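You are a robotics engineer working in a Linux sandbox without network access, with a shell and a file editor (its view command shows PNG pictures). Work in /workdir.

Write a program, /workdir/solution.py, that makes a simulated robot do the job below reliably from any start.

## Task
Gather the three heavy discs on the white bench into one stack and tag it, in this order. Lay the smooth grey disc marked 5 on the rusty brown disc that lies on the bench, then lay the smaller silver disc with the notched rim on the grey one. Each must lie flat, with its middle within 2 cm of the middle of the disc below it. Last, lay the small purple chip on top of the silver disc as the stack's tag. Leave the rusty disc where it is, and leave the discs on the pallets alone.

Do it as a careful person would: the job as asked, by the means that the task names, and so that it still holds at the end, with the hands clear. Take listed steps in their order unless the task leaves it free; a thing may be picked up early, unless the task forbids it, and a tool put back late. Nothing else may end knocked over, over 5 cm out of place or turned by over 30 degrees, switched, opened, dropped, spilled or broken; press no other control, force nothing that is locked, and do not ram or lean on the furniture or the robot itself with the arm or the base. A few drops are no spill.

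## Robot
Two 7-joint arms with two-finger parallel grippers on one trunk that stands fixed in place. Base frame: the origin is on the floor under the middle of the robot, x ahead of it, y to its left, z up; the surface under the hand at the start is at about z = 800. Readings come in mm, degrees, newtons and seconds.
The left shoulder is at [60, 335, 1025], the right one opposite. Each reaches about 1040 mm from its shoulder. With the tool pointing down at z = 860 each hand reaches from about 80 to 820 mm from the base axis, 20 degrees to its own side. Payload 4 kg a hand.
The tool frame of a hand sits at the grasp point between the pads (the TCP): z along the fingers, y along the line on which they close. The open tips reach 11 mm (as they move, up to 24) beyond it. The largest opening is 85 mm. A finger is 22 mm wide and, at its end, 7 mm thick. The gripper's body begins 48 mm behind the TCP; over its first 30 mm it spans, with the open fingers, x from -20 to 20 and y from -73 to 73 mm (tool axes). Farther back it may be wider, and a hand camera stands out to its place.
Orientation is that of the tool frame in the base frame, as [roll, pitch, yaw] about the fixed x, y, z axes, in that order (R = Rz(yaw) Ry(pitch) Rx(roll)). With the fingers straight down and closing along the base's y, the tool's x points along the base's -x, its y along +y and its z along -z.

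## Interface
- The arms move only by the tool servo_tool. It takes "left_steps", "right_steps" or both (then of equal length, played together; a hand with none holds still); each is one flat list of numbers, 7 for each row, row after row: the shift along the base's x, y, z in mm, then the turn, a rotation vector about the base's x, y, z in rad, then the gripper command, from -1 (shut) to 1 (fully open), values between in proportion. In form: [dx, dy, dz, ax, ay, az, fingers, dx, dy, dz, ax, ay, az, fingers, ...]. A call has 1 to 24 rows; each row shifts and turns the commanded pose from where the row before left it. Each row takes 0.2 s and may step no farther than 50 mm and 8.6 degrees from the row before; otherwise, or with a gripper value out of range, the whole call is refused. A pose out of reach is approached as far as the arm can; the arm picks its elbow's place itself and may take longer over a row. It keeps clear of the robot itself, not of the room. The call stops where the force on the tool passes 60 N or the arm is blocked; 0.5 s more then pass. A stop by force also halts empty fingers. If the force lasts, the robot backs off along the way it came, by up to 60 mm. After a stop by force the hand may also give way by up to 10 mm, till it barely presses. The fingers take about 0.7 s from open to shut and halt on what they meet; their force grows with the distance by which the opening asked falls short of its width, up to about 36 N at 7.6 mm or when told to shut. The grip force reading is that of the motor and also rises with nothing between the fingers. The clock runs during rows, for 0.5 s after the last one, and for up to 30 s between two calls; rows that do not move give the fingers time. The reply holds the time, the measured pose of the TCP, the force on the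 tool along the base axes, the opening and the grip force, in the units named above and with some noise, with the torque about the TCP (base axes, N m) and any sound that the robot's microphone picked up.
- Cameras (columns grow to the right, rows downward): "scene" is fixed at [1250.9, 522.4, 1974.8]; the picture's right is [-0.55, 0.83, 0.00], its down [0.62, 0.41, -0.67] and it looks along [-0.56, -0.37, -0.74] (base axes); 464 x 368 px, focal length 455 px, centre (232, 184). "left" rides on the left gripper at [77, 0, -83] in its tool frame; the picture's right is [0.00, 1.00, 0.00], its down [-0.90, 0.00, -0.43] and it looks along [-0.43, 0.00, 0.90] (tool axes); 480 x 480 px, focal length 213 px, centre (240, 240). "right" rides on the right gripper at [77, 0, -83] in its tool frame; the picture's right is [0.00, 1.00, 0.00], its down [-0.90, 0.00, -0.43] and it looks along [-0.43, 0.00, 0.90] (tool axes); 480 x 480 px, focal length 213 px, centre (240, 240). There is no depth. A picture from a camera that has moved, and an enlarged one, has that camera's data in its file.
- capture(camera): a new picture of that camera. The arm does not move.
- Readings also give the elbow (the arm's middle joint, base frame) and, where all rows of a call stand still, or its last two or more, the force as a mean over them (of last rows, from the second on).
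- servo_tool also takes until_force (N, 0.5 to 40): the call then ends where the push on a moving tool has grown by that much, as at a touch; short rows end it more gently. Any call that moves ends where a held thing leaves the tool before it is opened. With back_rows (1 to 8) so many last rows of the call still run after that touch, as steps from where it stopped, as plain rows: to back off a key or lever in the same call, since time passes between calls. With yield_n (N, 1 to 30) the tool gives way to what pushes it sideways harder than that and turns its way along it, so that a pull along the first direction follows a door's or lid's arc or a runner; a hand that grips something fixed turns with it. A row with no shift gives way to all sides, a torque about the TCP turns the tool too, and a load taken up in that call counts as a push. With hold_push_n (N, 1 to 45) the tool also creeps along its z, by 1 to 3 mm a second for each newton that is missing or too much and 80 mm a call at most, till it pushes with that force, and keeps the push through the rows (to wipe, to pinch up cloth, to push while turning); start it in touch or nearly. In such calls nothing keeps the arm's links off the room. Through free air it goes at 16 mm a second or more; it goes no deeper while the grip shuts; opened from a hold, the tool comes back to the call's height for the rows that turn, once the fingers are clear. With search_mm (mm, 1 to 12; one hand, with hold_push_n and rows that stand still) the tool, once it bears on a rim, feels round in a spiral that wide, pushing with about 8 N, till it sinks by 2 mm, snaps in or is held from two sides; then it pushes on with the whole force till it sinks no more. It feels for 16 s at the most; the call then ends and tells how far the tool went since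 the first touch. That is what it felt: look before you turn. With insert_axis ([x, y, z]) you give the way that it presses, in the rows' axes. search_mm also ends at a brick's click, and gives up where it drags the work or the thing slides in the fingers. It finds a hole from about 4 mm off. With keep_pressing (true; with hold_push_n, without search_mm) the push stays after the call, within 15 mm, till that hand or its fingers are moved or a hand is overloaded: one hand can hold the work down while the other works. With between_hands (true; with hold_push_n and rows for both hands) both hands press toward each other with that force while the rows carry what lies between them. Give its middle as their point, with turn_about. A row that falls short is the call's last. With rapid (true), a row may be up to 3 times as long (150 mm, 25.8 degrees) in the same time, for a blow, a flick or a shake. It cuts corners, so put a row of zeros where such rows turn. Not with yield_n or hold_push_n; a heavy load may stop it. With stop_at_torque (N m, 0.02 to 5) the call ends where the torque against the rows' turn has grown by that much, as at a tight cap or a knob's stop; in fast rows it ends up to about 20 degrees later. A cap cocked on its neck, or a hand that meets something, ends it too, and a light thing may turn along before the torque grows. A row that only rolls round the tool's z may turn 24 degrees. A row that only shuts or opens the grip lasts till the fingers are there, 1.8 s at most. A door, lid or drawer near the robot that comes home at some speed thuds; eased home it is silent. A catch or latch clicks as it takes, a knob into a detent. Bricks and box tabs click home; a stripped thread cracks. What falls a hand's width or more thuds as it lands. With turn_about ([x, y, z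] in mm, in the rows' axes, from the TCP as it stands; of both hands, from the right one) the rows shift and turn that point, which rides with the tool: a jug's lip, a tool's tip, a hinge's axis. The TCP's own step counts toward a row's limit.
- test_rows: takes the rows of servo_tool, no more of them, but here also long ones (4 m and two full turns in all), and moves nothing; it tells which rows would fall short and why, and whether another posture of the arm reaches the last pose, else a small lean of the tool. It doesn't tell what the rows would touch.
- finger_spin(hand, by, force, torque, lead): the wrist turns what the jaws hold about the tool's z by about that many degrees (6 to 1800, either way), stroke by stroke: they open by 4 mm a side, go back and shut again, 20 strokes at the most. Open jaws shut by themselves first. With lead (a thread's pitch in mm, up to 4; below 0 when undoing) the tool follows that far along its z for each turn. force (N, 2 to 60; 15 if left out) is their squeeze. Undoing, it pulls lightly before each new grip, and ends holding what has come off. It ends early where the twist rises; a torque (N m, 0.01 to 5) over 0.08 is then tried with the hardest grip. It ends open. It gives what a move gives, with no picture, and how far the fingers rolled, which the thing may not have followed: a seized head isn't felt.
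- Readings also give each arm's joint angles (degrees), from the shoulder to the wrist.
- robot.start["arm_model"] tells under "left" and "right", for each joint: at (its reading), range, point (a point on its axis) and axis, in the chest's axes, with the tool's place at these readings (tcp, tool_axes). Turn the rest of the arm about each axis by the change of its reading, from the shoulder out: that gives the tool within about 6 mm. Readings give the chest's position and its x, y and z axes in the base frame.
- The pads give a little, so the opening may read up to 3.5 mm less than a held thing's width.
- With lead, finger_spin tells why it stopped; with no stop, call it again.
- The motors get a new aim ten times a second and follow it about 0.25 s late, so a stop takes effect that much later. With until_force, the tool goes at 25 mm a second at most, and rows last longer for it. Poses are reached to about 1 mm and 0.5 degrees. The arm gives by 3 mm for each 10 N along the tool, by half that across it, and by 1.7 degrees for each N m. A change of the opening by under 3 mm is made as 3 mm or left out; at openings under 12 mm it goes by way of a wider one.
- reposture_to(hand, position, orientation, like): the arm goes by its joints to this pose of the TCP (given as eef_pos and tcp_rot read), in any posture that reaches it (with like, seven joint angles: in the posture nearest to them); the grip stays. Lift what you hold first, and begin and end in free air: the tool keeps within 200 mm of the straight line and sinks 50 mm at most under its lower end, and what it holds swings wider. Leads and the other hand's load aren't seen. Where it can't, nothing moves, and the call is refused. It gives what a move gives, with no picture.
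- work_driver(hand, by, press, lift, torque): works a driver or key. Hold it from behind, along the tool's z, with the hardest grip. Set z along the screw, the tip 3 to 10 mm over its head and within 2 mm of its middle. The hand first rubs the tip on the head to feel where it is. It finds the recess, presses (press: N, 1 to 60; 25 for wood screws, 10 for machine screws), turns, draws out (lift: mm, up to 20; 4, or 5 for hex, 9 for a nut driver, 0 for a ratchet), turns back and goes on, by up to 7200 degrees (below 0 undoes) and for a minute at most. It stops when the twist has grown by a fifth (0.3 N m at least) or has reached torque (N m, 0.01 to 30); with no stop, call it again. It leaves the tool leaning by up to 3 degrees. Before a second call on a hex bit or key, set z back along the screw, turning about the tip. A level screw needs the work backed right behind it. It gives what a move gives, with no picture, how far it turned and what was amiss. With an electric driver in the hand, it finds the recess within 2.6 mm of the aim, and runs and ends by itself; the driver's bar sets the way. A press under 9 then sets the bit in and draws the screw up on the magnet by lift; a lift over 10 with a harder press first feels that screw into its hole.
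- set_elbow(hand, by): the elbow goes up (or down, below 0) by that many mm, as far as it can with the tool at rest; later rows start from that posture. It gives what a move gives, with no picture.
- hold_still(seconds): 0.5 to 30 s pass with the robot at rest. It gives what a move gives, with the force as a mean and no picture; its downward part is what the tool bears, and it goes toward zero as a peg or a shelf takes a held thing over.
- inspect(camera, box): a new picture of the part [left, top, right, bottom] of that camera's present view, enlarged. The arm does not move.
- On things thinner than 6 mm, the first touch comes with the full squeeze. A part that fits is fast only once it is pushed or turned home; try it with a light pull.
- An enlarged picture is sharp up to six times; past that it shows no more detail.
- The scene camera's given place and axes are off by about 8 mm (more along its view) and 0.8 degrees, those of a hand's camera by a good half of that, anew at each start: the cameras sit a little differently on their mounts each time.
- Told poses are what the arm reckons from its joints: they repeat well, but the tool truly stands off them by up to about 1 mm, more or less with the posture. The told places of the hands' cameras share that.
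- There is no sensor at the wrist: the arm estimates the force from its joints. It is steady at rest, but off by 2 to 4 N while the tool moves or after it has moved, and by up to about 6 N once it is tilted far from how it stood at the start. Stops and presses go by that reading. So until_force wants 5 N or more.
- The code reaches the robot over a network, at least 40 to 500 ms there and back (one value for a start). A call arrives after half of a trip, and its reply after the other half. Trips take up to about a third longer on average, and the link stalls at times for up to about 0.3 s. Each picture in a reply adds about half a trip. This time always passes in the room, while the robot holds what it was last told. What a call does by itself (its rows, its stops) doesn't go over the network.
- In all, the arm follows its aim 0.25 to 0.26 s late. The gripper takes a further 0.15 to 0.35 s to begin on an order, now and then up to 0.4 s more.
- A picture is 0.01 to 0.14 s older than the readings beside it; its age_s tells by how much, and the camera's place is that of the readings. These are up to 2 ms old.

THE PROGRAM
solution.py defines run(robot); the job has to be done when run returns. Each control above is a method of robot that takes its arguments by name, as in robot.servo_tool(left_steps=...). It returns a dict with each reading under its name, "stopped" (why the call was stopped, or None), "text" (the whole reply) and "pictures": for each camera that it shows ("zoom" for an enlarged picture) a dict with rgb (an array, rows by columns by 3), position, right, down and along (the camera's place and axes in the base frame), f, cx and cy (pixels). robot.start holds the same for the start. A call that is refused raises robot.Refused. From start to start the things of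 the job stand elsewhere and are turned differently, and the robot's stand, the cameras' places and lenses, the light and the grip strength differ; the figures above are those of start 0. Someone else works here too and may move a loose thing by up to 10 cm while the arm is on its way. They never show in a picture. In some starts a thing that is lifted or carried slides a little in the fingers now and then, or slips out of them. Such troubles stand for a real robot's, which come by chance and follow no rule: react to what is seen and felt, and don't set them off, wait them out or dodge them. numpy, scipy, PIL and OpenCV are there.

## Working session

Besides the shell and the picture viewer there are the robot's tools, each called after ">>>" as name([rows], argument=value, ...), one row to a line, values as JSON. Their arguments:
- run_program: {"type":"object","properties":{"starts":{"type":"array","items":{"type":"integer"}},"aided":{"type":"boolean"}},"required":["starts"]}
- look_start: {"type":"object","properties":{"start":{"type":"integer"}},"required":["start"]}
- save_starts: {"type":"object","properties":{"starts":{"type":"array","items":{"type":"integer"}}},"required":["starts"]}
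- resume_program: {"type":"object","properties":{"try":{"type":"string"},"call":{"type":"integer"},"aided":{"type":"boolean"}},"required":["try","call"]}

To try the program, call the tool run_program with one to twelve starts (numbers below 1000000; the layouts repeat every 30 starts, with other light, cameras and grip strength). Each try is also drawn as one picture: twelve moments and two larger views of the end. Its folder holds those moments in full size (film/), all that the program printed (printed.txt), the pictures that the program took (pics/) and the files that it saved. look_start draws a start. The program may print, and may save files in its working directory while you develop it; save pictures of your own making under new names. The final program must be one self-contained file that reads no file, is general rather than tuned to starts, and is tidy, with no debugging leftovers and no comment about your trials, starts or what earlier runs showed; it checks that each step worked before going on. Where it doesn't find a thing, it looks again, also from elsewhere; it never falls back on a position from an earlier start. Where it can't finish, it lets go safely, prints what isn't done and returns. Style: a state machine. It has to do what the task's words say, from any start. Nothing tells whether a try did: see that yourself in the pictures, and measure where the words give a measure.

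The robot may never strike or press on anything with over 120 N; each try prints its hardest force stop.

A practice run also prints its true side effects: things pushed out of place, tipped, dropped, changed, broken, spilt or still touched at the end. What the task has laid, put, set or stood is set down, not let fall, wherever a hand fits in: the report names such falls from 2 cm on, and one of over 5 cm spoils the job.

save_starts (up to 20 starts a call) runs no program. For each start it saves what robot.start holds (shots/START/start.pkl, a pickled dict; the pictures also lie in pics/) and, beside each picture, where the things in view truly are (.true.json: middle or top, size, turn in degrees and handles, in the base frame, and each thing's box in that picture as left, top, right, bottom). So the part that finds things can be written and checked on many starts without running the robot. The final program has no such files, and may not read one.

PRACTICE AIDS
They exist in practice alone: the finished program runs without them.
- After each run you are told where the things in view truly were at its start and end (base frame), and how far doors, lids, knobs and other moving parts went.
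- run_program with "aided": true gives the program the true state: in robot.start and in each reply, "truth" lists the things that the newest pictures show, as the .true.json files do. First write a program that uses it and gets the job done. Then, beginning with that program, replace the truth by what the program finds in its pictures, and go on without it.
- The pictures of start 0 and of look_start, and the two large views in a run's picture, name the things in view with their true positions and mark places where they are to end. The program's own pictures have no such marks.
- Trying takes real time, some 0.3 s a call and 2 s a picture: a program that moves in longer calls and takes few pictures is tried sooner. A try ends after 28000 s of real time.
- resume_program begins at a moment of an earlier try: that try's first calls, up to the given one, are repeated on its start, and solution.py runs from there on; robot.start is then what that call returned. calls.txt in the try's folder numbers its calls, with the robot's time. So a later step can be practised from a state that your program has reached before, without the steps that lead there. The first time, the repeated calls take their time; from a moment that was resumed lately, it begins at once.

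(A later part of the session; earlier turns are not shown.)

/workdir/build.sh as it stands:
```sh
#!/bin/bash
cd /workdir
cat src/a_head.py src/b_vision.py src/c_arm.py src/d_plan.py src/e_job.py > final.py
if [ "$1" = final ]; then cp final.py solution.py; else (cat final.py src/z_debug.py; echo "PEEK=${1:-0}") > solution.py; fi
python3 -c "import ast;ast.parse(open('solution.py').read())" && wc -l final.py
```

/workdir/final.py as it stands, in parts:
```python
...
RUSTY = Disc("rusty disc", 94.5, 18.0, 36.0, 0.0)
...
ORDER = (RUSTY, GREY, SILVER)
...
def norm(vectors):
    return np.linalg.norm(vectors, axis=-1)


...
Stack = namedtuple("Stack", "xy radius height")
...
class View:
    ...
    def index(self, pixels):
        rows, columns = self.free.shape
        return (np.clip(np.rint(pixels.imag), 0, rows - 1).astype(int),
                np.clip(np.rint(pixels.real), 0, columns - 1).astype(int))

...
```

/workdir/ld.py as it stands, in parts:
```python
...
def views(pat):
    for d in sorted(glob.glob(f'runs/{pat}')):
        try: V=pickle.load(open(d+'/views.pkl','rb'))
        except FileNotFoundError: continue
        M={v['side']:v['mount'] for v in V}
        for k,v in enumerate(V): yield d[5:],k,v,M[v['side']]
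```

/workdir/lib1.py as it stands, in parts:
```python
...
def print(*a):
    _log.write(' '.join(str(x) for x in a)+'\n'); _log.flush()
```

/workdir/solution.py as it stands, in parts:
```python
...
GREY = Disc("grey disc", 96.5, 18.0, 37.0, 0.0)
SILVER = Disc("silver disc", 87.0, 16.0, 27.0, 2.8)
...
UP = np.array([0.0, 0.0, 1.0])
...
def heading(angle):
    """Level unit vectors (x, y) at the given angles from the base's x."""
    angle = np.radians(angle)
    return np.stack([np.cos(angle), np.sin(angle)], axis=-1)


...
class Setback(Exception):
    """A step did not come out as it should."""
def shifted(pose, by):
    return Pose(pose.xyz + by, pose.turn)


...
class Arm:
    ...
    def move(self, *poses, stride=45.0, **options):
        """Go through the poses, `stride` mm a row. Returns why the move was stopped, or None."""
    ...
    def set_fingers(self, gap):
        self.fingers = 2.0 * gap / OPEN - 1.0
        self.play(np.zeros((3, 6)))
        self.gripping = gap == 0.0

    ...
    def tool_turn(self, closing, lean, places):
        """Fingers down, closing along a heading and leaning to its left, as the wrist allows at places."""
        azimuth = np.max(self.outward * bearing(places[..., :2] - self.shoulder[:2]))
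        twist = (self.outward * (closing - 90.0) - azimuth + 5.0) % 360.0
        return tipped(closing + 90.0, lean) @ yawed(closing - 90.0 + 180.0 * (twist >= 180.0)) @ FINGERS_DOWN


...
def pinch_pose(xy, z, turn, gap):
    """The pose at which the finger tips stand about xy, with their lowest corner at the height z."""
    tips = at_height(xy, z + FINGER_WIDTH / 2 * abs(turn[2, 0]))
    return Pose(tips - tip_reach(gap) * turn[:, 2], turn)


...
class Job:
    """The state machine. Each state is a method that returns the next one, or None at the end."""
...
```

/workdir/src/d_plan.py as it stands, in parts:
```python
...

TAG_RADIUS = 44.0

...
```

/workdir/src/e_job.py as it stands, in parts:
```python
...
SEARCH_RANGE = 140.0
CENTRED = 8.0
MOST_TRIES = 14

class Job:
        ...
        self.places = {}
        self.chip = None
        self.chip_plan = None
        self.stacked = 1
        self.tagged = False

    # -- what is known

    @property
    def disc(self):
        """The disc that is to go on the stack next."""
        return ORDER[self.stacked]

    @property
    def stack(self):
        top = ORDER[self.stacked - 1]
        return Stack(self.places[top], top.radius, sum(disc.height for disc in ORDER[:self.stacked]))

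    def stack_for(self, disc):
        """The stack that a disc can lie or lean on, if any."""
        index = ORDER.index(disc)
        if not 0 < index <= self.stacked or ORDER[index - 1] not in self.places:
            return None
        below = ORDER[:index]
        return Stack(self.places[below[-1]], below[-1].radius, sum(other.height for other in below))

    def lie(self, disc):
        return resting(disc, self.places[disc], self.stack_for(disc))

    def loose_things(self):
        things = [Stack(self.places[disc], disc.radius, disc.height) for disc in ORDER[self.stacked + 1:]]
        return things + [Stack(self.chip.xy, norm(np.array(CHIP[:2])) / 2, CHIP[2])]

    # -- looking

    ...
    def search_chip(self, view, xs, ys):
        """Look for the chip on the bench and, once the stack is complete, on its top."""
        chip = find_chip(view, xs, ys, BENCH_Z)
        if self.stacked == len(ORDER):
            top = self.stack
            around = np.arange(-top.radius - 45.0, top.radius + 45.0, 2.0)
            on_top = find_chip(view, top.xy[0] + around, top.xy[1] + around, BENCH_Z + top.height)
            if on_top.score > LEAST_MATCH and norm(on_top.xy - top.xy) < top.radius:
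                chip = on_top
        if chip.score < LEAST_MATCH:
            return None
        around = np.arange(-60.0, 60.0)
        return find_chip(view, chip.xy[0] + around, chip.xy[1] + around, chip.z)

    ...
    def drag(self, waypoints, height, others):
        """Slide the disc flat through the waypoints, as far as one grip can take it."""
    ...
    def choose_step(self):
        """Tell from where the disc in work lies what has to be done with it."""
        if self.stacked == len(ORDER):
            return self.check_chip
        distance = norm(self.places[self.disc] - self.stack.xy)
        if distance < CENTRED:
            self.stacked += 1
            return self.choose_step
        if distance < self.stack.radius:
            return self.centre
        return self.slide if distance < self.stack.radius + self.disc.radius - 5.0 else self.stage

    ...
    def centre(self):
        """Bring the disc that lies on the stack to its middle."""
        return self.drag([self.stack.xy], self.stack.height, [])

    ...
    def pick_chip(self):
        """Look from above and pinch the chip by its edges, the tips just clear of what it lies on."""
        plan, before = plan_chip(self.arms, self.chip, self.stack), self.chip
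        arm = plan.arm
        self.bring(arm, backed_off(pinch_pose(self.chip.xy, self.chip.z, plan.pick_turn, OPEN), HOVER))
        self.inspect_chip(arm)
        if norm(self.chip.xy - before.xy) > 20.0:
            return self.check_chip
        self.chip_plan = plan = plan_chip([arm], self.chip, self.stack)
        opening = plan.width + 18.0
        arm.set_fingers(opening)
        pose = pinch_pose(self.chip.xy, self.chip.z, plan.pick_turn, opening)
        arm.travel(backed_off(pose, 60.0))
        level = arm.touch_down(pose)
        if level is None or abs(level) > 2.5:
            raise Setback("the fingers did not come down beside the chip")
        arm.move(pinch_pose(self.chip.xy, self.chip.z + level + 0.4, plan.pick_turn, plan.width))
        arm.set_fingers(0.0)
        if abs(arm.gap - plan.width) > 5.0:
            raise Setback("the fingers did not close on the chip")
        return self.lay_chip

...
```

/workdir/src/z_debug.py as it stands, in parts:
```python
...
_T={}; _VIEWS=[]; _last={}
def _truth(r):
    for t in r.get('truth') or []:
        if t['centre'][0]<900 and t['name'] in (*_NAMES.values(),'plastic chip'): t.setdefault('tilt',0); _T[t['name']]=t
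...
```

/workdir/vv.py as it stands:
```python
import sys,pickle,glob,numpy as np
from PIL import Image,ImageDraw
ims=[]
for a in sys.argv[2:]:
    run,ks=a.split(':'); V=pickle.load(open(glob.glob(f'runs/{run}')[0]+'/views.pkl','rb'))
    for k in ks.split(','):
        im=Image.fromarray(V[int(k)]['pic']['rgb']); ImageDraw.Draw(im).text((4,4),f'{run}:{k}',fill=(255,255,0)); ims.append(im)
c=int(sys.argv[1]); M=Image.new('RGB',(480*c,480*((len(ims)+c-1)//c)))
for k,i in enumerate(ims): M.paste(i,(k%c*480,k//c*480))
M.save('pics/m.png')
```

View /workdir/runs/021_start68/film.png

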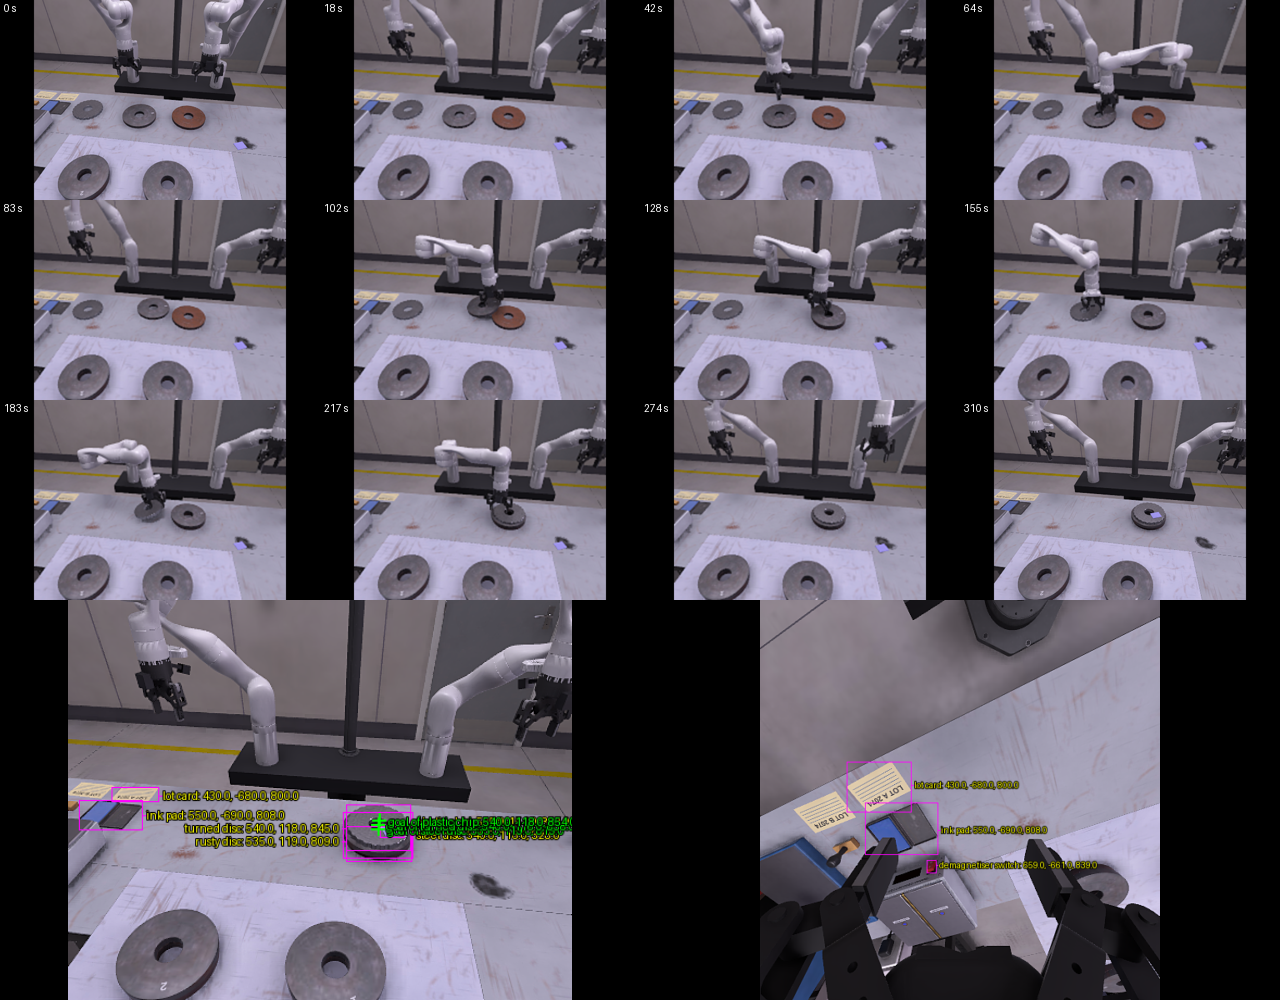

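```bash
cd /workdir; for d in runs/015* runs/020* runs/021*; do python3 - $d <<'E'
import sys,re,numpy as np
L=open(sys.argv[1]+'/log.txt').read().split('\n')
l=[x for x in L if x.startswith('    look')][-1]
g=lambda n:np.array([float(v) for v in re.search(n+r' (\S+)',l)[1].split(',')])
try: print(sys.argv[1][5:],'r %.0f'%np.hypot(*(g('pla')-g('tur'))[:2]),g('pla')[2],re.search(r'pla \S+ (\S+)',l)[1],[x.split()[1]+x.split()[3]+' g'+x.split()[13] for i,x in enumerate(L[1:]) if L[i].startswith('LAY_CHIP') and ' t' in x],sum('chip slipped' in x for x in L))
except Exception as e: print(sys.argv[1],e)
E
done; grep -A12 LAY_CHIP runs/021_start66/log.txt | cut -c1-230; grep -A4 LAY_CHIP runs/021_start70/log.txt runs/021_start71/log.txt runs/015_start28/log.txt -h| cut -c1-230
```

```text
015_start1 r 951 801.0 t0 [] 0
015_start21 r 828 801.0 t0 [] 0
015_start23 r 44 854.0 t0 ['t285668.5,186.4,884.6 g39.9/28'] 0
015_start25 r 46 854.0 t0 ['t249547.8,171.7,884.5 g39.9/21'] 0
015_start28 r 44 854.0 t0 ['t292581.1,300.7,872.0 g28.8/0', 't324587.4,288.1,883.3 g23.6/1', 't358623.8,208.8,883.4 g40.0/40'] 2
015_start5 r 44 854.0 t0 ['t276662.2,159.4,884.0 g40.0/44'] 0
020_start1 r 46 854.0 t0 ['t330725.8,243.2,884.0 g40.1/22'] 0
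020_start21 r 43 854.0 t0 ['t322623.0,230.3,883.7 g40.0/27'] 0
020_start23 r 45 854.0 t0 ['t348653.8,180.7,884.3 g39.9/27'] 0
020_start35 r 46 854.0 t0 ['t284670.5,165.1,883.9 g40.0/42'] 0
020_start39 r 44 854.0 t0 ['t309664.0,165.1,884.0 g39.9/40'] 0
020_start46 r 43 854.0 t0 ['t278717.2,105.7,885.8 g40.0/22'] 0
021_start60 r 45 854.0 t0 ['t238587.4,112.4,883.7 g39.9/33'] 0
021_start62 r 45 854.0 t0 ['t290558.8,167.5,885.6 g40.0/37'] 0
021_start63 r 44 854.0 t0 ['t269668.3,226.5,884.1 g40.0/43'] 0
021_start64 r 45 854.0 t0 ['t341624.5,207.6,881.1 g50.2/34'] 0
021_start66 r 65 854.0 t0 ['t363541.7,207.2,883.8 g28.8/0'] 1
021_start67 r 47 854.0 t0 ['t252537.4,151.4,883.4 g40.2/38'] 0
021_start68 r 44 854.0 t0 ['t297565.6,153.6,883.9 g40.0/30'] 0
021_start70 r 42 854.0 t0 ['t276596.7,251.2,883.9 g13.6/2', 't312580.7,165.1,884.3 g40.0/36'] 1
021_start71 r 45 854.0 t0 ['t276610.0,349.7,831.9 g29.1/0', 't313543.2,207.6,883.4 g40.0/28'] 1
021_start72 r 44 854.0 t0 ['t257636.3,142.1,884.7 g40.1/22'] 0
021_start73 r 44 854.0 t0 ['t250566.4,207.2,883.2 g40.1/26'] 0
021_start75 r 45 854.0 t0 ['t246618.8,149.7,885.7 g40.0/38'] 0
LAY_CHIP 3 t359 rust 514,162 grey 516,164 silv 521,167
      l t363 p 541.7,207.2,883.8 e -0.0,0.7,-0.2 er 0.2,-0.2,-0.1 F -2,0,-1 T 0.0,-0.3,-0.1 g 28.8/0 q -19,51,-63,89,48,70,35 stopped in row 15 (left hand): the held thing left the tool; the commanded pose is now the measured one
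  !! Setback('the chip slipped out')
RECOVER 3 t363 rust 514,162 grey 516,164 silv 521,167
      l t365 p 541.8,207.3,884.0 e 0.1,0.1,0.2 er -0.2,0.1,0.0 F -2,0,-1 T -0.0,-0.4,-0.1 g 43.5/0 q -19,51,-63,89,48,70,35 
SURVEY 3 t369 rust 514,162 grey 516,164 silv 521,167
    look 30 left 490,300,1150 q -48,41,-109,83,52,99,130 | ste 515,163,828 t0 | rus 513,162,809 t0 | tur 520,166,845 t0 | pla 548,225,854 t0
    look 31 right 490,-300,1150 q -50,36,-104,82,47,94,135 | ste 515,163,828 t0 | rus 513,162,809 t0 | tur 520,166,845 t0 | pla 548,225,854 t0
      chip ('0.92', '546,225', 852.0, np.float64(96.0), ('-2,0', -3))
      chip None
      bench 364.0 chip 0.92 546,225
CALIBRATE 3 t378 rust 514,162 grey 516,164 silv 521,167
FINISH 3 t378 rust 514,162 grey 516,164 silv 521,167
LAY_CHIP 3 t274 rust 558,124 grey 562,122 silv 568,123
      l t276 p 596.7,251.2,883.9 e 18.6,84.9,-0.1 er 0.2,-0.2,-0.2 F 0,-1,0 T 0.4,0.2,0.1 g 13.6/2 q -21,55,-62,79,49,75,38 stopped in row 11 (left hand): the held thing left the tool; the commanded pose is now the measured one
  !! Setback('the chip slipped out')
RECOVER 3 t276 rust 558,124 grey 562,122 silv 568,123
      l t278 p 596.6,251.0,884.0 e -0.1,-0.2,0.1 er -0.1,-0.0,0.0 F 1,-2,-0 T 0.4,0.3,0.1 g 28.8/0 q -21,55,-62,79,49,75,38 
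--
LAY_CHIP 3 t309 rust 558,124 grey 562,122 silv 568,123
      l t312 p 580.7,165.1,884.3 e -0.5,-0.3,0.3 er 0.2,-0.0,-0.0 F 2,0,-1 T -0.1,0.4,-0.0 g 40.0/36 q -8,51,-53,78,41,71,25 
      l t313 p 580.8,165.1,881.5 e -0.4,-0.3,-0.5 er 0.3,0.1,0.0 F 1,-1,0 T 0.1,0.1,0.1 g 40.0/36 q -8,52,-53,78,42,71,25 
      l t316 p 581.2,165.1,875.5 e -0.0,-0.3,9.5 er 0.2,-0.2,-0.0 F 1,-2,1 T 0.3,0.1,-0.0 g 40.0/36 q -8,52,-52,78,42,70,25 stopped in row 7 (left hand): the force on the tool changed by as much as was asked; the commanded pose no
      l t317 p 581.2,165.1,875.5 e 0.0,0.0,-0.3 er -0.1,-0.0,0.0 F 1,-3,1 T 0.3,0.1,-0.0 g 40.0/36 q -8,52,-52,78,42,70,25 
--
LAY_CHIP 3 t274 rust 521,164 grey 520,167 silv 524,168
      l t276 p 610.0,349.7,831.9 e 67.0,141.6,-52.1 er 0.0,-0.1,0.0 F 1,-0,0 T -0.1,0.1,-0.1 g 29.1/0 q -29,57,-54,80,48,67,-2 stopped in row 5 (left hand): the held thing left the tool; the commanded pose is now the measured one
  !! Setback('the chip slipped out')
RECOVER 3 t276 rust 521,164 grey 520,167 silv 524,168
      l t278 p 610.1,349.7,831.8 e 0.1,0.0,-0.1 er -0.0,0.1,-0.0 F 1,-2,0 T 0.1,0.2,-0.1 g 44.2/0 q -29,57,-54,80,48,67,-1 
--
LAY_CHIP 3 t310 rust 521,164 grey 520,167 silv 524,168
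      l t313 p 543.2,207.6,883.4 e 0.2,-0.5,-0.6 er 0.0,0.1,0.3 F 2,-1,-0 T 0.1,0.4,0.0 g 40.0/28 q -14,44,-48,88,36,64,-14 
      l t315 p 543.2,207.8,880.9 e 0.2,-0.3,-1.1 er 0.0,0.1,0.3 F 2,-1,0 T 0.1,0.3,0.1 g 40.0/28 q -14,44,-48,89,36,63,-14 
      l t317 p 543.1,207.7,876.3 e 0.1,-0.4,10.3 er 0.0,0.1,0.3 F 2,-1,1 T 0.1,0.2,0.1 g 40.0/28 q -13,45,-48,89,36,63,-14 stopped in row 6 (left hand): the force on the tool changed by as much as was asked; the commanded pose now
      l t318 p 543.3,207.7,876.3 e 0.2,0.0,-0.3 er 0.0,-0.0,0.0 F 2,-1,1 T 0.1,0.2,0.1 g 40.0/28 q -13,45,-48,89,36,63,-14 
--
LAY_CHIP 3 t290 rust 647,165 grey 645,168 silv 644,170
      l t292 p 581.1,300.7,872.0 e -43.9,91.3,-12.0 er -0.1,-0.1,0.1 F 0,-1,-1 T 0.1,0.1,-0.0 g 28.8/0 q -24,48,-50,84,39,66,12 stopped in row 10 (left hand): the held thing left the tool; the commanded pose is now the measured on
  !! Setback('the chip slipped out')
RECOVER 3 t292 rust 647,165 grey 645,168 silv 644,170
      l t294 p 581.1,300.5,872.2 e 0.0,-0.2,0.2 er -0.1,0.1,-0.1 F 0,0,-2 T -0.0,0.1,-0.1 g 44.0/0 q -24,48,-50,84,39,66,12 
--
LAY_CHIP 3 t323 rust 647,165 grey 645,168 silv 644,170
      l t324 p 587.4,288.1,883.3 e -37.5,78.7,-0.7 er 0.1,0.1,0.4 F 1,-0,-1 T 0.1,0.2,0.1 g 23.6/1 q -21,48,-49,82,37,68,12 stopped in row 6 (left hand): the held thing left the tool; the commanded pose is now the measured one
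  !! Setback('the chip slipped out')
RECOVER 3 t324 rust 647,165 grey 645,168 silv 644,170
      l t326 p 587.4,287.9,883.4 e 0.0,-0.2,0.1 er -0.1,0.1,0.0 F 2,-0,-1 T 0.1,0.2,0.1 g 38.8/0 q -21,48,-49,82,37,68,12 
--
LAY_CHIP 3 t355 rust 647,165 grey 645,168 silv 644,170
      l t358 p 623.8,208.8,883.4 e -0.3,-0.2,-0.6 er 0.3,-0.1,0.1 F 2,0,-2 T -0.1,0.4,0.1 g 40.0/40 q -9,52,-47,70,38,72,5 
      l t358 p 623.7,208.7,881.2 e -0.4,-0.3,-0.8 er 0.2,-0.1,0.1 F 1,-1,-1 T 0.1,0.3,0.1 g 40.0/40 q -9,53,-47,70,38,72,5 
      l t360 p 624.2,208.5,876.0 e 0.1,-0.5,10.0 er 0.2,-0.1,0.1 F 1,-2,-0 T 0.4,0.3,0.2 g 40.0/40 q -9,53,-46,71,38,72,5 stopped in row 6 (left hand): the force on the tool changed by as much as was asked; the commanded pose now 
      l t361 p 624.2,208.5,876.0 e 0.0,0.0,-0.3 er 0.0,-0.0,0.0 F 1,-2,-0 T 0.4,0.3,0.2 g 40.0/40 q -9,53,-46,71,38,71,5 
```

```bash
cd /workdir; python3 - <<'E'
import json,numpy as np,glob,pickle
for s in range(30):
    T={}
    for f in glob.glob(f'shots/{s}/pics/*.true.json'):
        for t in json.load(open(f))['things']:
            p=t.get('centre') or t.get('top') or t.get('middle')
            if p: T[t['name'],tuple(p)]=t
    c=[k[1] for k in T if k[0]=='plastic chip'][0]
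    out=[(round(np.hypot(k[1][0]-c[0],k[1][1]-c[1])),k[0],k[1][:2]) for k in T if k[1][1]>450 and k[1][2]>795 and k[0]!='plastic chip']
    if out: print(s,c[:2],sorted(out)[:3])
E
ls runs | grep -E "start(25|4|64|1|17|24|29|28|3|63)$"
```

```text
25 (648.0, 606.0) [(145, 'bore plug', (530.0, 690.0))]
010_start1
010_start3
013_start1
015_start1
015_start25
015_start28
017_start1
018_start1
019_start1
020_start1
021_start63
021_start64
```

```bash
cd /workdir; python3 - <<'E'
import pickle,glob,numpy as np
from PIL import Image,ImageDraw
ims=[]
for r in ['015_start25','015_start28','020_start1','021_start63','021_start64','021_start60']:
    V=pickle.load(open(f'runs/{r}/views.pkl','rb'))
    im=Image.fromarray(V[0]['pic']['rgb']); ImageDraw.Draw(im).text((4,4),r,fill=(255,255,0)); ims.append(im)
M=Image.new('RGB',(480*3,960))
for k,i in enumerate(ims): M.paste(i,(k%3*480,k//3*480))
M.save('pics/m.png')
E
```

```text
(no output)
```

View /workdir/pics/m.png

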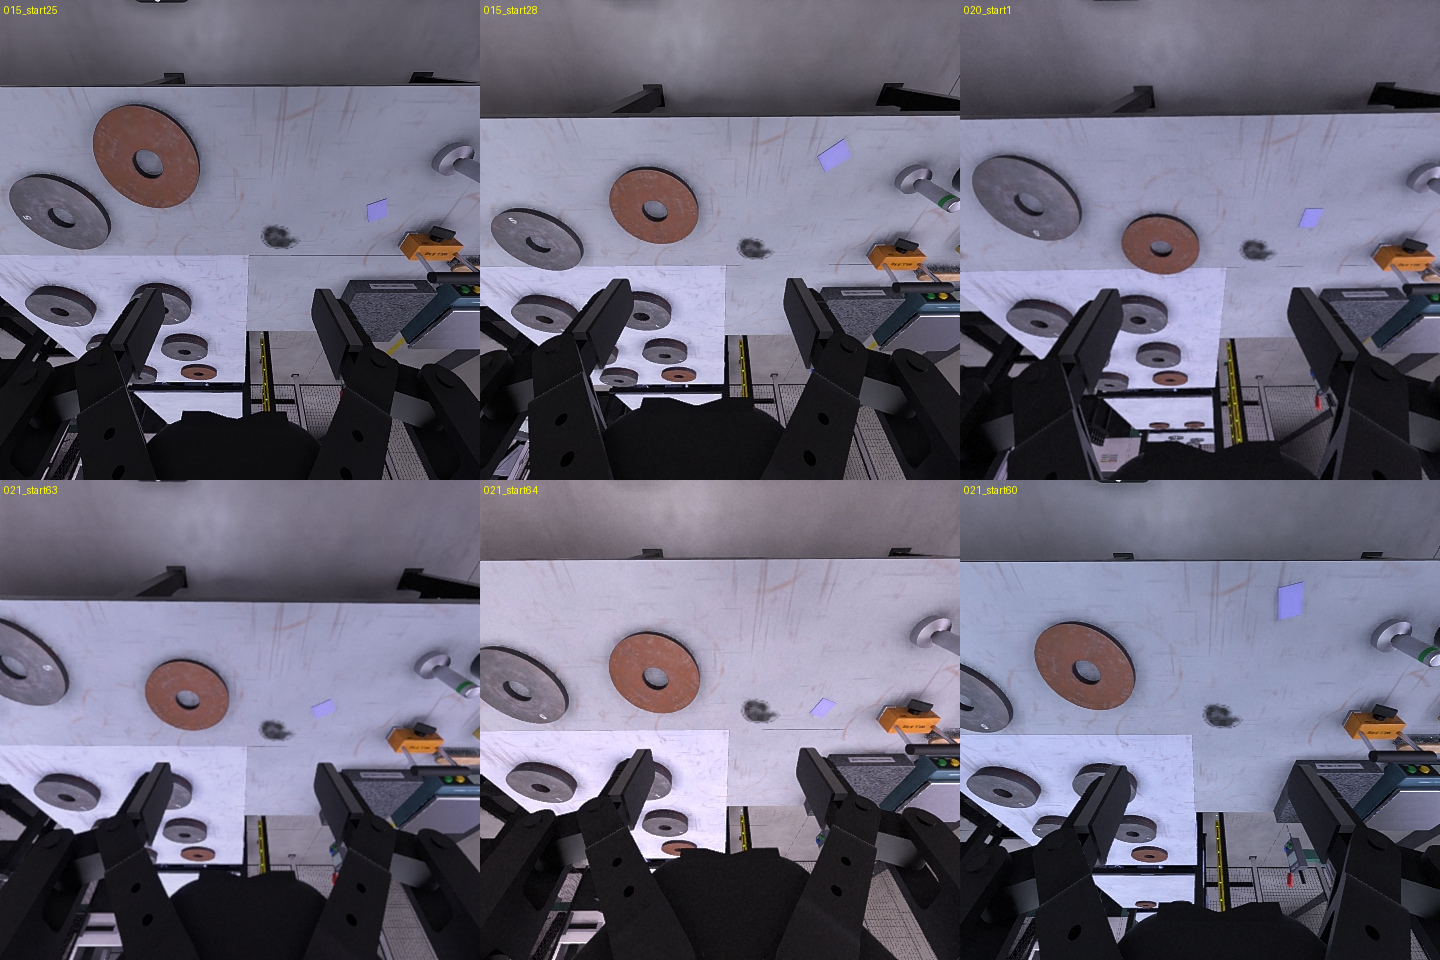

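```bash
cd /workdir; cp -r src src_bak_021; python3 - <<'E'
import re
p='src/e_job.py'; s=open(p).read()
s=s.replace('''pinch the chip by its edges, the tips just clear of what it lies on."""''','''pinch the chip by its edges, the tips bearing lightly on what it lies on."""''')
s=s.replace("self.chip.z + level + 0.4, plan.pick_turn","self.chip.z + level - 1.8, plan.pick_turn")
old=s[s.index("    @property\n    def stack(self):"):s.index("    def lie(self, disc):")]
new='''    @property
    def stack(self):
        return self.stack_of(ORDER[:self.stacked])

    def stack_of(self, discs):
        return Stack(self.places[discs[-1]], discs[-1].radius, sum(disc.height for disc in discs))

    def offset(self, disc):
        """How far a disc's middle is from that of the disc that belongs below it."""
        return norm(self.places[disc] - self.places[ORDER[ORDER.index(disc) - 1]])

    def stack_for(self, disc):
        """The stack that a disc can lie or lean on, if any."""
        below = ORDER[:ORDER.index(disc)]
        if not below or not all(other in self.places for other in below):
            return None
        return self.stack_of(below) if all(self.offset(other) < RUSTY.radius for other in below[1:]) else None

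'''
s=s.replace(old,new)
old=s[s.index('''        if self.stacked == len(ORDER):
            return self.check_chip
        distance = norm(self.places[self.disc] - self.stack.xy)'''):s.index("        if distance < CENTRED:")]
new='''        if self.stacked > 1 and self.offset(ORDER[self.stacked - 1]) > DISPLACED:
            self.stacked -= 1
        if self.stacked == len(ORDER):
            return self.check_chip
        distance = self.offset(self.disc)
'''
s=s.replace(old,new)
s=s.replace("CENTRED = 8.0\n","CENTRED, DISPLACED = 8.0, 14.0\n")
s=s.replace("return self.drag([self.stack.xy], self.stack.height, [])","return self.drag([self.stack.xy], self.stack.height, self.loose_things())")
s=s.replace('''"""Tell from where the disc in work lies what has to be done with it."""''','''"""Tell from where the discs lie what has to be done next; a displaced one is centred anew."""''')
open(p,'w').write(s)
p='src/d_plan.py'; s=open(p).read()
s=s.replace("TAG_RADIUS = 44.0","TAG_RADIUS = 36.0")
open(p,'w').write(s)
E
diff src_bak_021/e_job.py src/e_job.py; cat runs/021_start70/calls.txt | sed -n '120,175p' | tr '\n' ';'; grep -n "^[A-Z]" runs/021_start70/log.txt
```

```text
8c8
< CENTRED = 8.0
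---
> CENTRED, DISPLACED = 8.0, 14.0
33,34c33,40
<         top = ORDER[self.stacked - 1]
<         return Stack(self.places[top], top.radius, sum(disc.height for disc in ORDER[:self.stacked]))
---
>         return self.stack_of(ORDER[:self.stacked])
> 
>     def stack_of(self, discs):
>         return Stack(self.places[discs[-1]], discs[-1].radius, sum(disc.height for disc in discs))
> 
>     def offset(self, disc):
>         """How far a disc's middle is from that of the disc that belongs below it."""
>         return norm(self.places[disc] - self.places[ORDER[ORDER.index(disc) - 1]])
38,39c44,45
<         index = ORDER.index(disc)
<         if not 0 < index <= self.stacked or ORDER[index - 1] not in self.places:
---
>         below = ORDER[:ORDER.index(disc)]
>         if not below or not all(other in self.places for other in below):
41,42c47
<         below = ORDER[:index]
<         return Stack(self.places[below[-1]], below[-1].radius, sum(other.height for other in below))
---
>         return self.stack_of(below) if all(self.offset(other) < RUSTY.radius for other in below[1:]) else None
200c205,207
<         """Tell from where the disc in work lies what has to be done with it."""
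---
>         """Tell from where the discs lie what has to be done next; a displaced one is centred anew."""
>         if self.stacked > 1 and self.offset(ORDER[self.stacked - 1]) > DISPLACED:
>             self.stacked -= 1
203c210
<         distance = norm(self.places[self.disc] - self.stack.xy)
---
>         distance = self.offset(self.disc)
243c250
<         return self.drag([self.stack.xy], self.stack.height, [])
---
>         return self.drag([self.stack.xy], self.stack.height, self.loose_things())
250c257
<         """Look from above and pinch the chip by its edges, the tips just clear of what it lies on."""
---
>         """Look from above and pinch the chip by its edges, the tips bearing lightly on what it lies on."""
265c272
<         arm.move(pinch_pose(self.chip.xy, self.chip.z + level + 0.4, plan.pick_turn, plan.width))
---
>         arm.move(pinch_pose(self.chip.xy, self.chip.z + level - 1.8, plan.pick_turn, plan.width))
120 252.1 s servo_tool;121 254.1 s servo_tool;122 254.5 s capture;123 259.1 s servo_tool;124 262.2 s servo_tool;125 262.5 s capture;126 265.3 s servo_tool;127 266.5 s servo_tool;128 268.1 s servo_tool;129 270.4 s servo_tool;130 271.6 s servo_tool;131 273.5 s servo_tool;132 276.4 s servo_tool;133 278.4 s servo_tool;134 280.2 s servo_tool;135 282.4 s servo_tool;136 286.3 s servo_tool;137 286.6 s capture;138 288.8 s servo_tool;139 290.8 s servo_tool;140 291.1 s capture;141 294.7 s servo_tool;142 297.9 s servo_tool;143 298.2 s capture;144 301.0 s servo_tool;145 302.2 s servo_tool;146 303.8 s servo_tool;147 306.1 s servo_tool;148 307.3 s servo_tool;149 309.3 s servo_tool;150 312.1 s servo_tool;151 313.3 s servo_tool;152 315.5 s servo_tool;153 316.7 s servo_tool;154 318.5 s servo_tool;155 320.4 s servo_tool;156 322.4 s servo_tool;157 322.7 s capture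;158 327.3 s servo_tool;159 328.5 s servo_tool;1:SURVEY 1 t8
7:CALIBRATE 1 t14 rust 559,132 grey 512,-194 silv 534,-506
40:STAGE 1 t56 rust 557,127 grey 518,-189 silv 534,-506
54:STAGE 1 t91 rust 557,127 grey 477,-78 silv 534,-506
55:LEAN 1 t91 rust 557,127 grey 477,-78 silv 534,-506
71:SLIDE 1 t127 rust 559,125 grey 486,-20 silv 534,-506
88:STAGE 2 t155 rust 558,124 grey 563,122 silv 534,-506
103:STAGE 2 t192 rust 558,124 grey 563,122 silv 509,-89
104:LEAN 2 t192 rust 558,124 grey 563,122 silv 509,-89
118:SLIDE 2 t222 rust 558,124 grey 563,123 silv 529,-28
135:PICK_CHIP 3 t254 rust 558,124 grey 562,122 silv 568,123
143:LAY_CHIP 3 t274 rust 558,124 grey 562,122 silv 568,123
146:RECOVER 3 t276 rust 558,124 grey 562,122 silv 568,123
148:SURVEY 3 t282 rust 558,124 grey 562,122 silv 568,123
154:CALIBRATE 3 t291 rust 558,124 grey 562,122 silv 568,123
155:PICK_CHIP 3 t291 rust 558,124 grey 562,122 silv 568,123
163:LAY_CHIP 3 t309 rust 558,124 grey 562,122 silv 568,123
171:FINISH 3 t322 rust 558,124 grey 562,122 silv 568,123
172:RECOVER 3 t322 rust 558,124 grey 562,122 silv 568,123
```

```bash
cd /workdir; cat > mk_drop.py <<'E'
import pickle,sys
V=pickle.load(open('runs/021_start70/views.pkl','rb'))
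m={v['side']:list(map(float,v['mount'])) for v in V}
s=open('solution.py').read()
s+='''
MOUNTS=%r
DROPS=%s
_init=Job.__init__
def init(s,robot):
    _init(s,robot); _last['r']=robot.start
    for a in s.arms: a.mount=np.array(MOUNTS[a.side]); a.calibrated=True
    s.edge=420.; s.stacked=3; s.places={RUSTY:np.array([558.,124]),GREY:np.array([562.,122]),SILVER:np.array([568.,123])}
Job.__init__=init
def prepare(s): return s.survey
Job.prepare=prepare
MOST_TRIES=60
_lay=Job.lay_chip
def lay_chip(s):
    if not DROPS: return _lay(s)
    d,tw=DROPS.pop(0); plan,top=s.chip_plan,s.stack; arm=plan.arm; lv=852.
    b=80.
    turn=arm.tool_turn(tw,0,top.xy+d*heading(b))
    arm.move(pinch_pose(s.chip.xy,lv+10,plan.pick_turn,plan.width),pinch_pose(top.xy+d*heading(b),lv+10,turn,plan.width),stride=25)
    g=arm.gap; arm.set_fingers(min(85,plan.width+25)); arm.move(shifted(arm.pose,60*UP))
    r=arm.robot.capture(camera=arm.side); _truth(r); t=_T['plastic chip']
    print('DROP',d,tw,'gap',g,'->',t['centre'],'r %%.0f'%%norm(np.array(t['centre'][:2])-top.xy),'tilt',t['tilt'],'view',len(_VIEWS))
    raise Setback('test drop')
Job.lay_chip=lay_chip
_chk=Job.check_chip
def check_chip(s):
    r=_chk(s); return s.pick_chip if DROPS else r
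Job.check_chip=check_chip
'''%(m,sys.argv[1])
open('solution.py','w').write(s)
E
./build.sh 0; python3 mk_drop.py "[(125,0),(115,45),(110,90),(105,170),(100,80),(95,170),(90,45),(80,80)]"
```

```text
1064 final.py
```

>>> resume_program(try="021_start70", call=122, aided=true)

```text
start 70: the program ran to its end; ended at 2126 s after 872 calls; force stops 0; side effects: none; picture: runs/024_start70/film.png
truly, at the start (base frame, mm): steel disc middle [518.0, -189.0, 809.0], turned -129.0 degrees; rusty disc middle [559.0, 125.0, 809.0], turned 36.0 degrees; turned disc middle [538.0, -507.0, 808.0], turned 175.0 degrees; plastic chip middle [640.0, 432.0, 801.0], turned -80.0 degrees
truly, at the end (base frame, mm): steel disc middle [563.0, 124.0, 828.0], turned -131.0 degrees; rusty disc middle [559.0, 125.0, 809.0], turned 36.0 degrees; turned disc middle [567.0, 123.0, 845.0], turned 175.0 degrees; plastic chip middle [608.0, 244.0, 820.0], turned -16.0 degrees; bore plug middle [530.0, 640.0, 857.0], turned -90.0 degrees; oiling brush middle [520.0, 798.0, 909.0], turned -90.0 degrees; lot card middle [480.0, -730.0, 800.0], its own corners [[439.0, -669.0, 800.0], [445.0, -795.0, 800.0], [521.0, -791.0, 800.0], [515.0, -665.0, 801.0]], 100% lying open; brush pot middle [520.0, 770.0, 855.0], turned -90.0 degrees; magnet knob middle [691.0, 701.0, 833.0], turned to -55.0 degrees (shut -55.0, open 55.0); ink pad middle [600.0, -740.0, 808.0], turned 0.0 degrees; demagnetiser switch middle [710.0, -711.0, 839.0], turned to 8.0 degrees (shut 8.0, open -8.0); hand magnet middle [730.0, 700.0, 868.0], turned -90.0 degrees
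truly, parts that move: magnet knob turns from -55 (shut) to 55 (open) degrees: -55 at the start, -55 to -55 on the way, -55 at the end; demagnetiser switch turns from 8 (shut) to -8 (open) degrees: 8 at the start, 8 to 8 on the way, 8 at the end
 tilt 0 view 9
Setback: test drop.
DROP 105 170 gap 49.9 -> [548.0, 265.0, 801.0] r 143 tilt 180 view 12
Setback: test drop.
DROP 100 80 gap 49.9 -> [572.0, 247.0, 801.0] r 124 tilt 180 view 15
Setback: test drop.
DROP 95 170 gap 40.0 -> [541.0, 275.0, 801.0] r 154 tilt 180 view 18
Setback: test drop.
DROP 90 45 gap 40.0 -> [608.0, 244.0, 820.0] r 127 tilt 90 view 21
Setback: test drop.
Setback: the chip is not where it was.
Setback: the chip is not where it was.
Setback: the chip is not where it was.
Setback: the chip is not where it was.
Setback: the chip is not where it was.
Setback: the chip is not where it was.
Setback: the chip is not where it was.
Setback: the chip is not where it was.
Setback: the chip is not where it was.
Setback: the chip is not where it was.
Setback: the chip is not where it was.
Setback: the chip is not where it was.
Setback: the chip is not where it was.
Setback: the chip is not where it was.
Setback: the chip is not where it was.
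Setback: the chip is not where it was.
Setback: the chip is not where it was.
Setback: the chip is not where it was.
Setback: the chip is not where it was.
Setback: the chip is not where it was.
Setback: the chip is not where it was.
Setback: the chip is not where it was.
Setback: the chip is not where it was.
Setback: the chip is not where it was.
Setback: the chip is not where it was.
Setback: the chip is not where it was.
Setback: the chip is not where it was.
Setback: the chip is not where it was.
Setback: the chip is not where it was.
Setback: the chip is not where it was.
Setback: the chip is not where it was.
Setback: the chip is not where it was.
Setback: the chip is not where it was.
Setback: the chip is not where it was.
Setback: the chip is not where it was.
Setback: the chip is not where it was.
Setback: the chip is not where it was.
Setback: the chip is not where it was.
Setback: the chip is not where it was.
Setback: the chip is not where it was.
Setback: the chip is not where it was.
Setback: the chip is not where it was.
Setback: the chip is not where it was.
Setback: the chip is not where it was.
Setback: the chip is not where it was.
Setback: the chip is not where it was.
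Setback: the chip is not where it was.
Setback: the chip is not where it was.
Setback: the chip is not where it was.
Setback: the chip is not where it was.
Setback: the chip is not where it was.
Setback: the chip is not where it was.
Setback: the chip is not where it was.
Not done: tagging the stack with the chip.
```

```bash
cd /workdir; head -8 runs/024_start70/printed.txt; grep -n -A28 "look 21 " runs/024_start70/log.txt | cut -c1-170; python3 vv.py 3 024_start70:21,22,23
```

```text
DROP 125 0 gap 0.0 -> [609.0, 315.0, 801.0] r 196 tilt 0 view 3
Setback: test drop.
DROP 115 45 gap 40.0 -> [606.0, 244.0, 801.0] r 127 tilt 0 view 6
Setback: test drop.
DROP 110 90 gap 49.9 -> [561.0, 251.0, 801.0] r 128 tilt 0 view 9
Setback: test drop.
DROP 105 170 gap 49.9 -> [548.0, 265.0, 801.0] r 143 tilt 180 view 12
Setback: test drop.
129:    look 21 left 490,300,1149 q -50,35,-102,82,46,92,136 | ste 563,124,828 t0 | rus 559,125,809 t0 | tur 567,123,845 t0 | pla 608,244,820 t90
130-    look 22 right 490,-300,1151 q -52,32,-99,82,43,90,139 | ste 563,124,828 t0 | rus 559,125,809 t0 | tur 567,123,845 t0 | pla 608,244,820 t90
131-      chip None
132-      chip None
133-      bench 420.0 chip None
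134-    look 23 left 520,89,1150 q -4,37,-81,65,52,98,120 | ste 563,124,828 t0 | rus 559,125,809 t0 | tur 567,123,845 t0 | pla 608,244,820 t90
135-    look 24 right 520,-90,1150 q -4,36,-78,65,49,96,121 | ste 563,124,828 t0 | rus 559,125,809 t0 | tur 567,123,845 t0 | pla 608,244,820 t90
136-      chip None
137-      chip None
138-      chip ('0.52', '616,254', 800.0, np.float64(144.0), ('8,10', -20))
139-      chip ('0.79', '617,261', 800.0, np.float64(159.0), ('9,17', -5))
140-      bench 420.0 chip 0.79 617,261
141-CALIBRATE 3 t519 rust 558,124 grey 562,122 silv 568,123
142-PICK_CHIP 3 t519 rust 558,124 grey 562,122 silv 568,123
143-    look 25 left 618,261,906 q -20,56,-63,72,48,80,72 | ste 563,124,828 t0 | rus 559,125,809 t0 | tur 567,123,845 t0 | pla 608,244,820 t90
144-      chip None
145-  !! Setback('the chip is not where it was')
146-RECOVER 3 t527 rust 558,124 grey 562,122 silv 568,123
147-SURVEY 3 t527 rust 558,124 grey 562,122 silv 568,123
148-    look 26 left 490,300,1150 q -51,36,-104,83,47,93,135 | ste 563,124,828 t0 | rus 559,125,809 t0 | tur 567,123,845 t0 | pla 608,244,820 t90
149-    look 27 right 490,-300,1151 q -51,32,-100,82,43,90,138 | ste 563,124,828 t0 | rus 559,125,809 t0 | tur 567,123,845 t0 | pla 608,244,820 t90
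150-      chip None
151-      chip None
152-      bench 420.0 chip None
153-    look 28 left 520,89,1150 q -4,37,-81,64,52,98,120 | ste 563,124,828 t0 | rus 559,125,809 t0 | tur 567,123,845 t0 | pla 608,244,820 t90
154-    look 29 right 520,-90,1150 q -4,35,-77,65,48,96,121 | ste 563,124,828 t0 | rus 559,125,809 t0 | tur 567,123,845 t0 | pla 608,244,820 t90
155-      chip None
156-      chip None
157-      chip ('0.50', '616,254', 800.0, np.float64(144.0), ('8,10', -20))
```

View /workdir/pics/m.png

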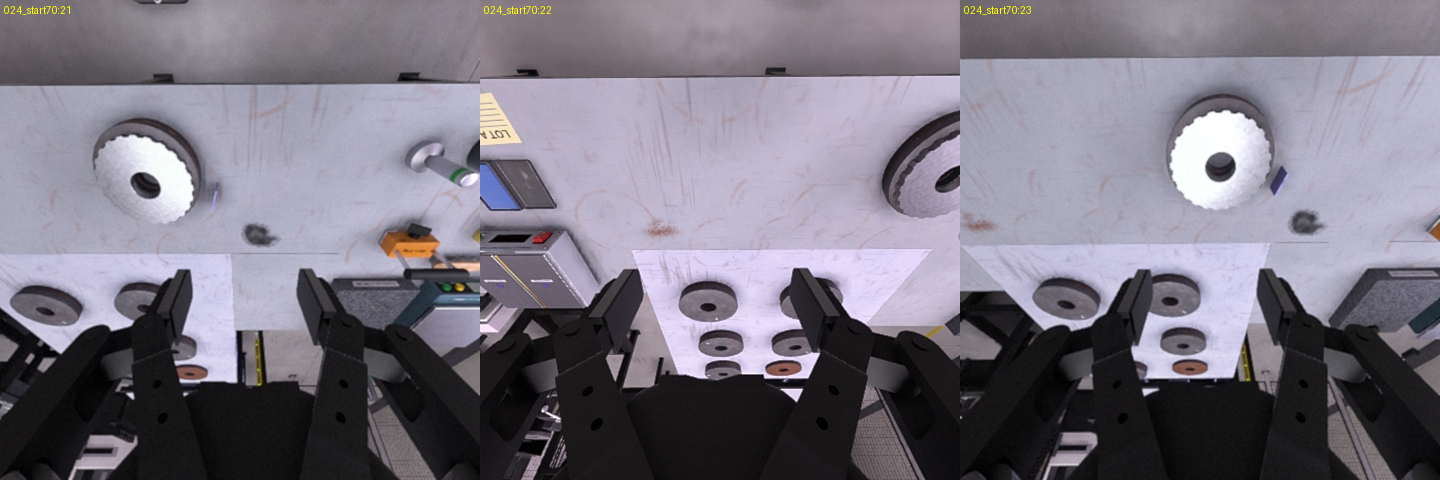

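```bash
cd /workdir; ./build.sh 0
```

```text
1064 final.py
```

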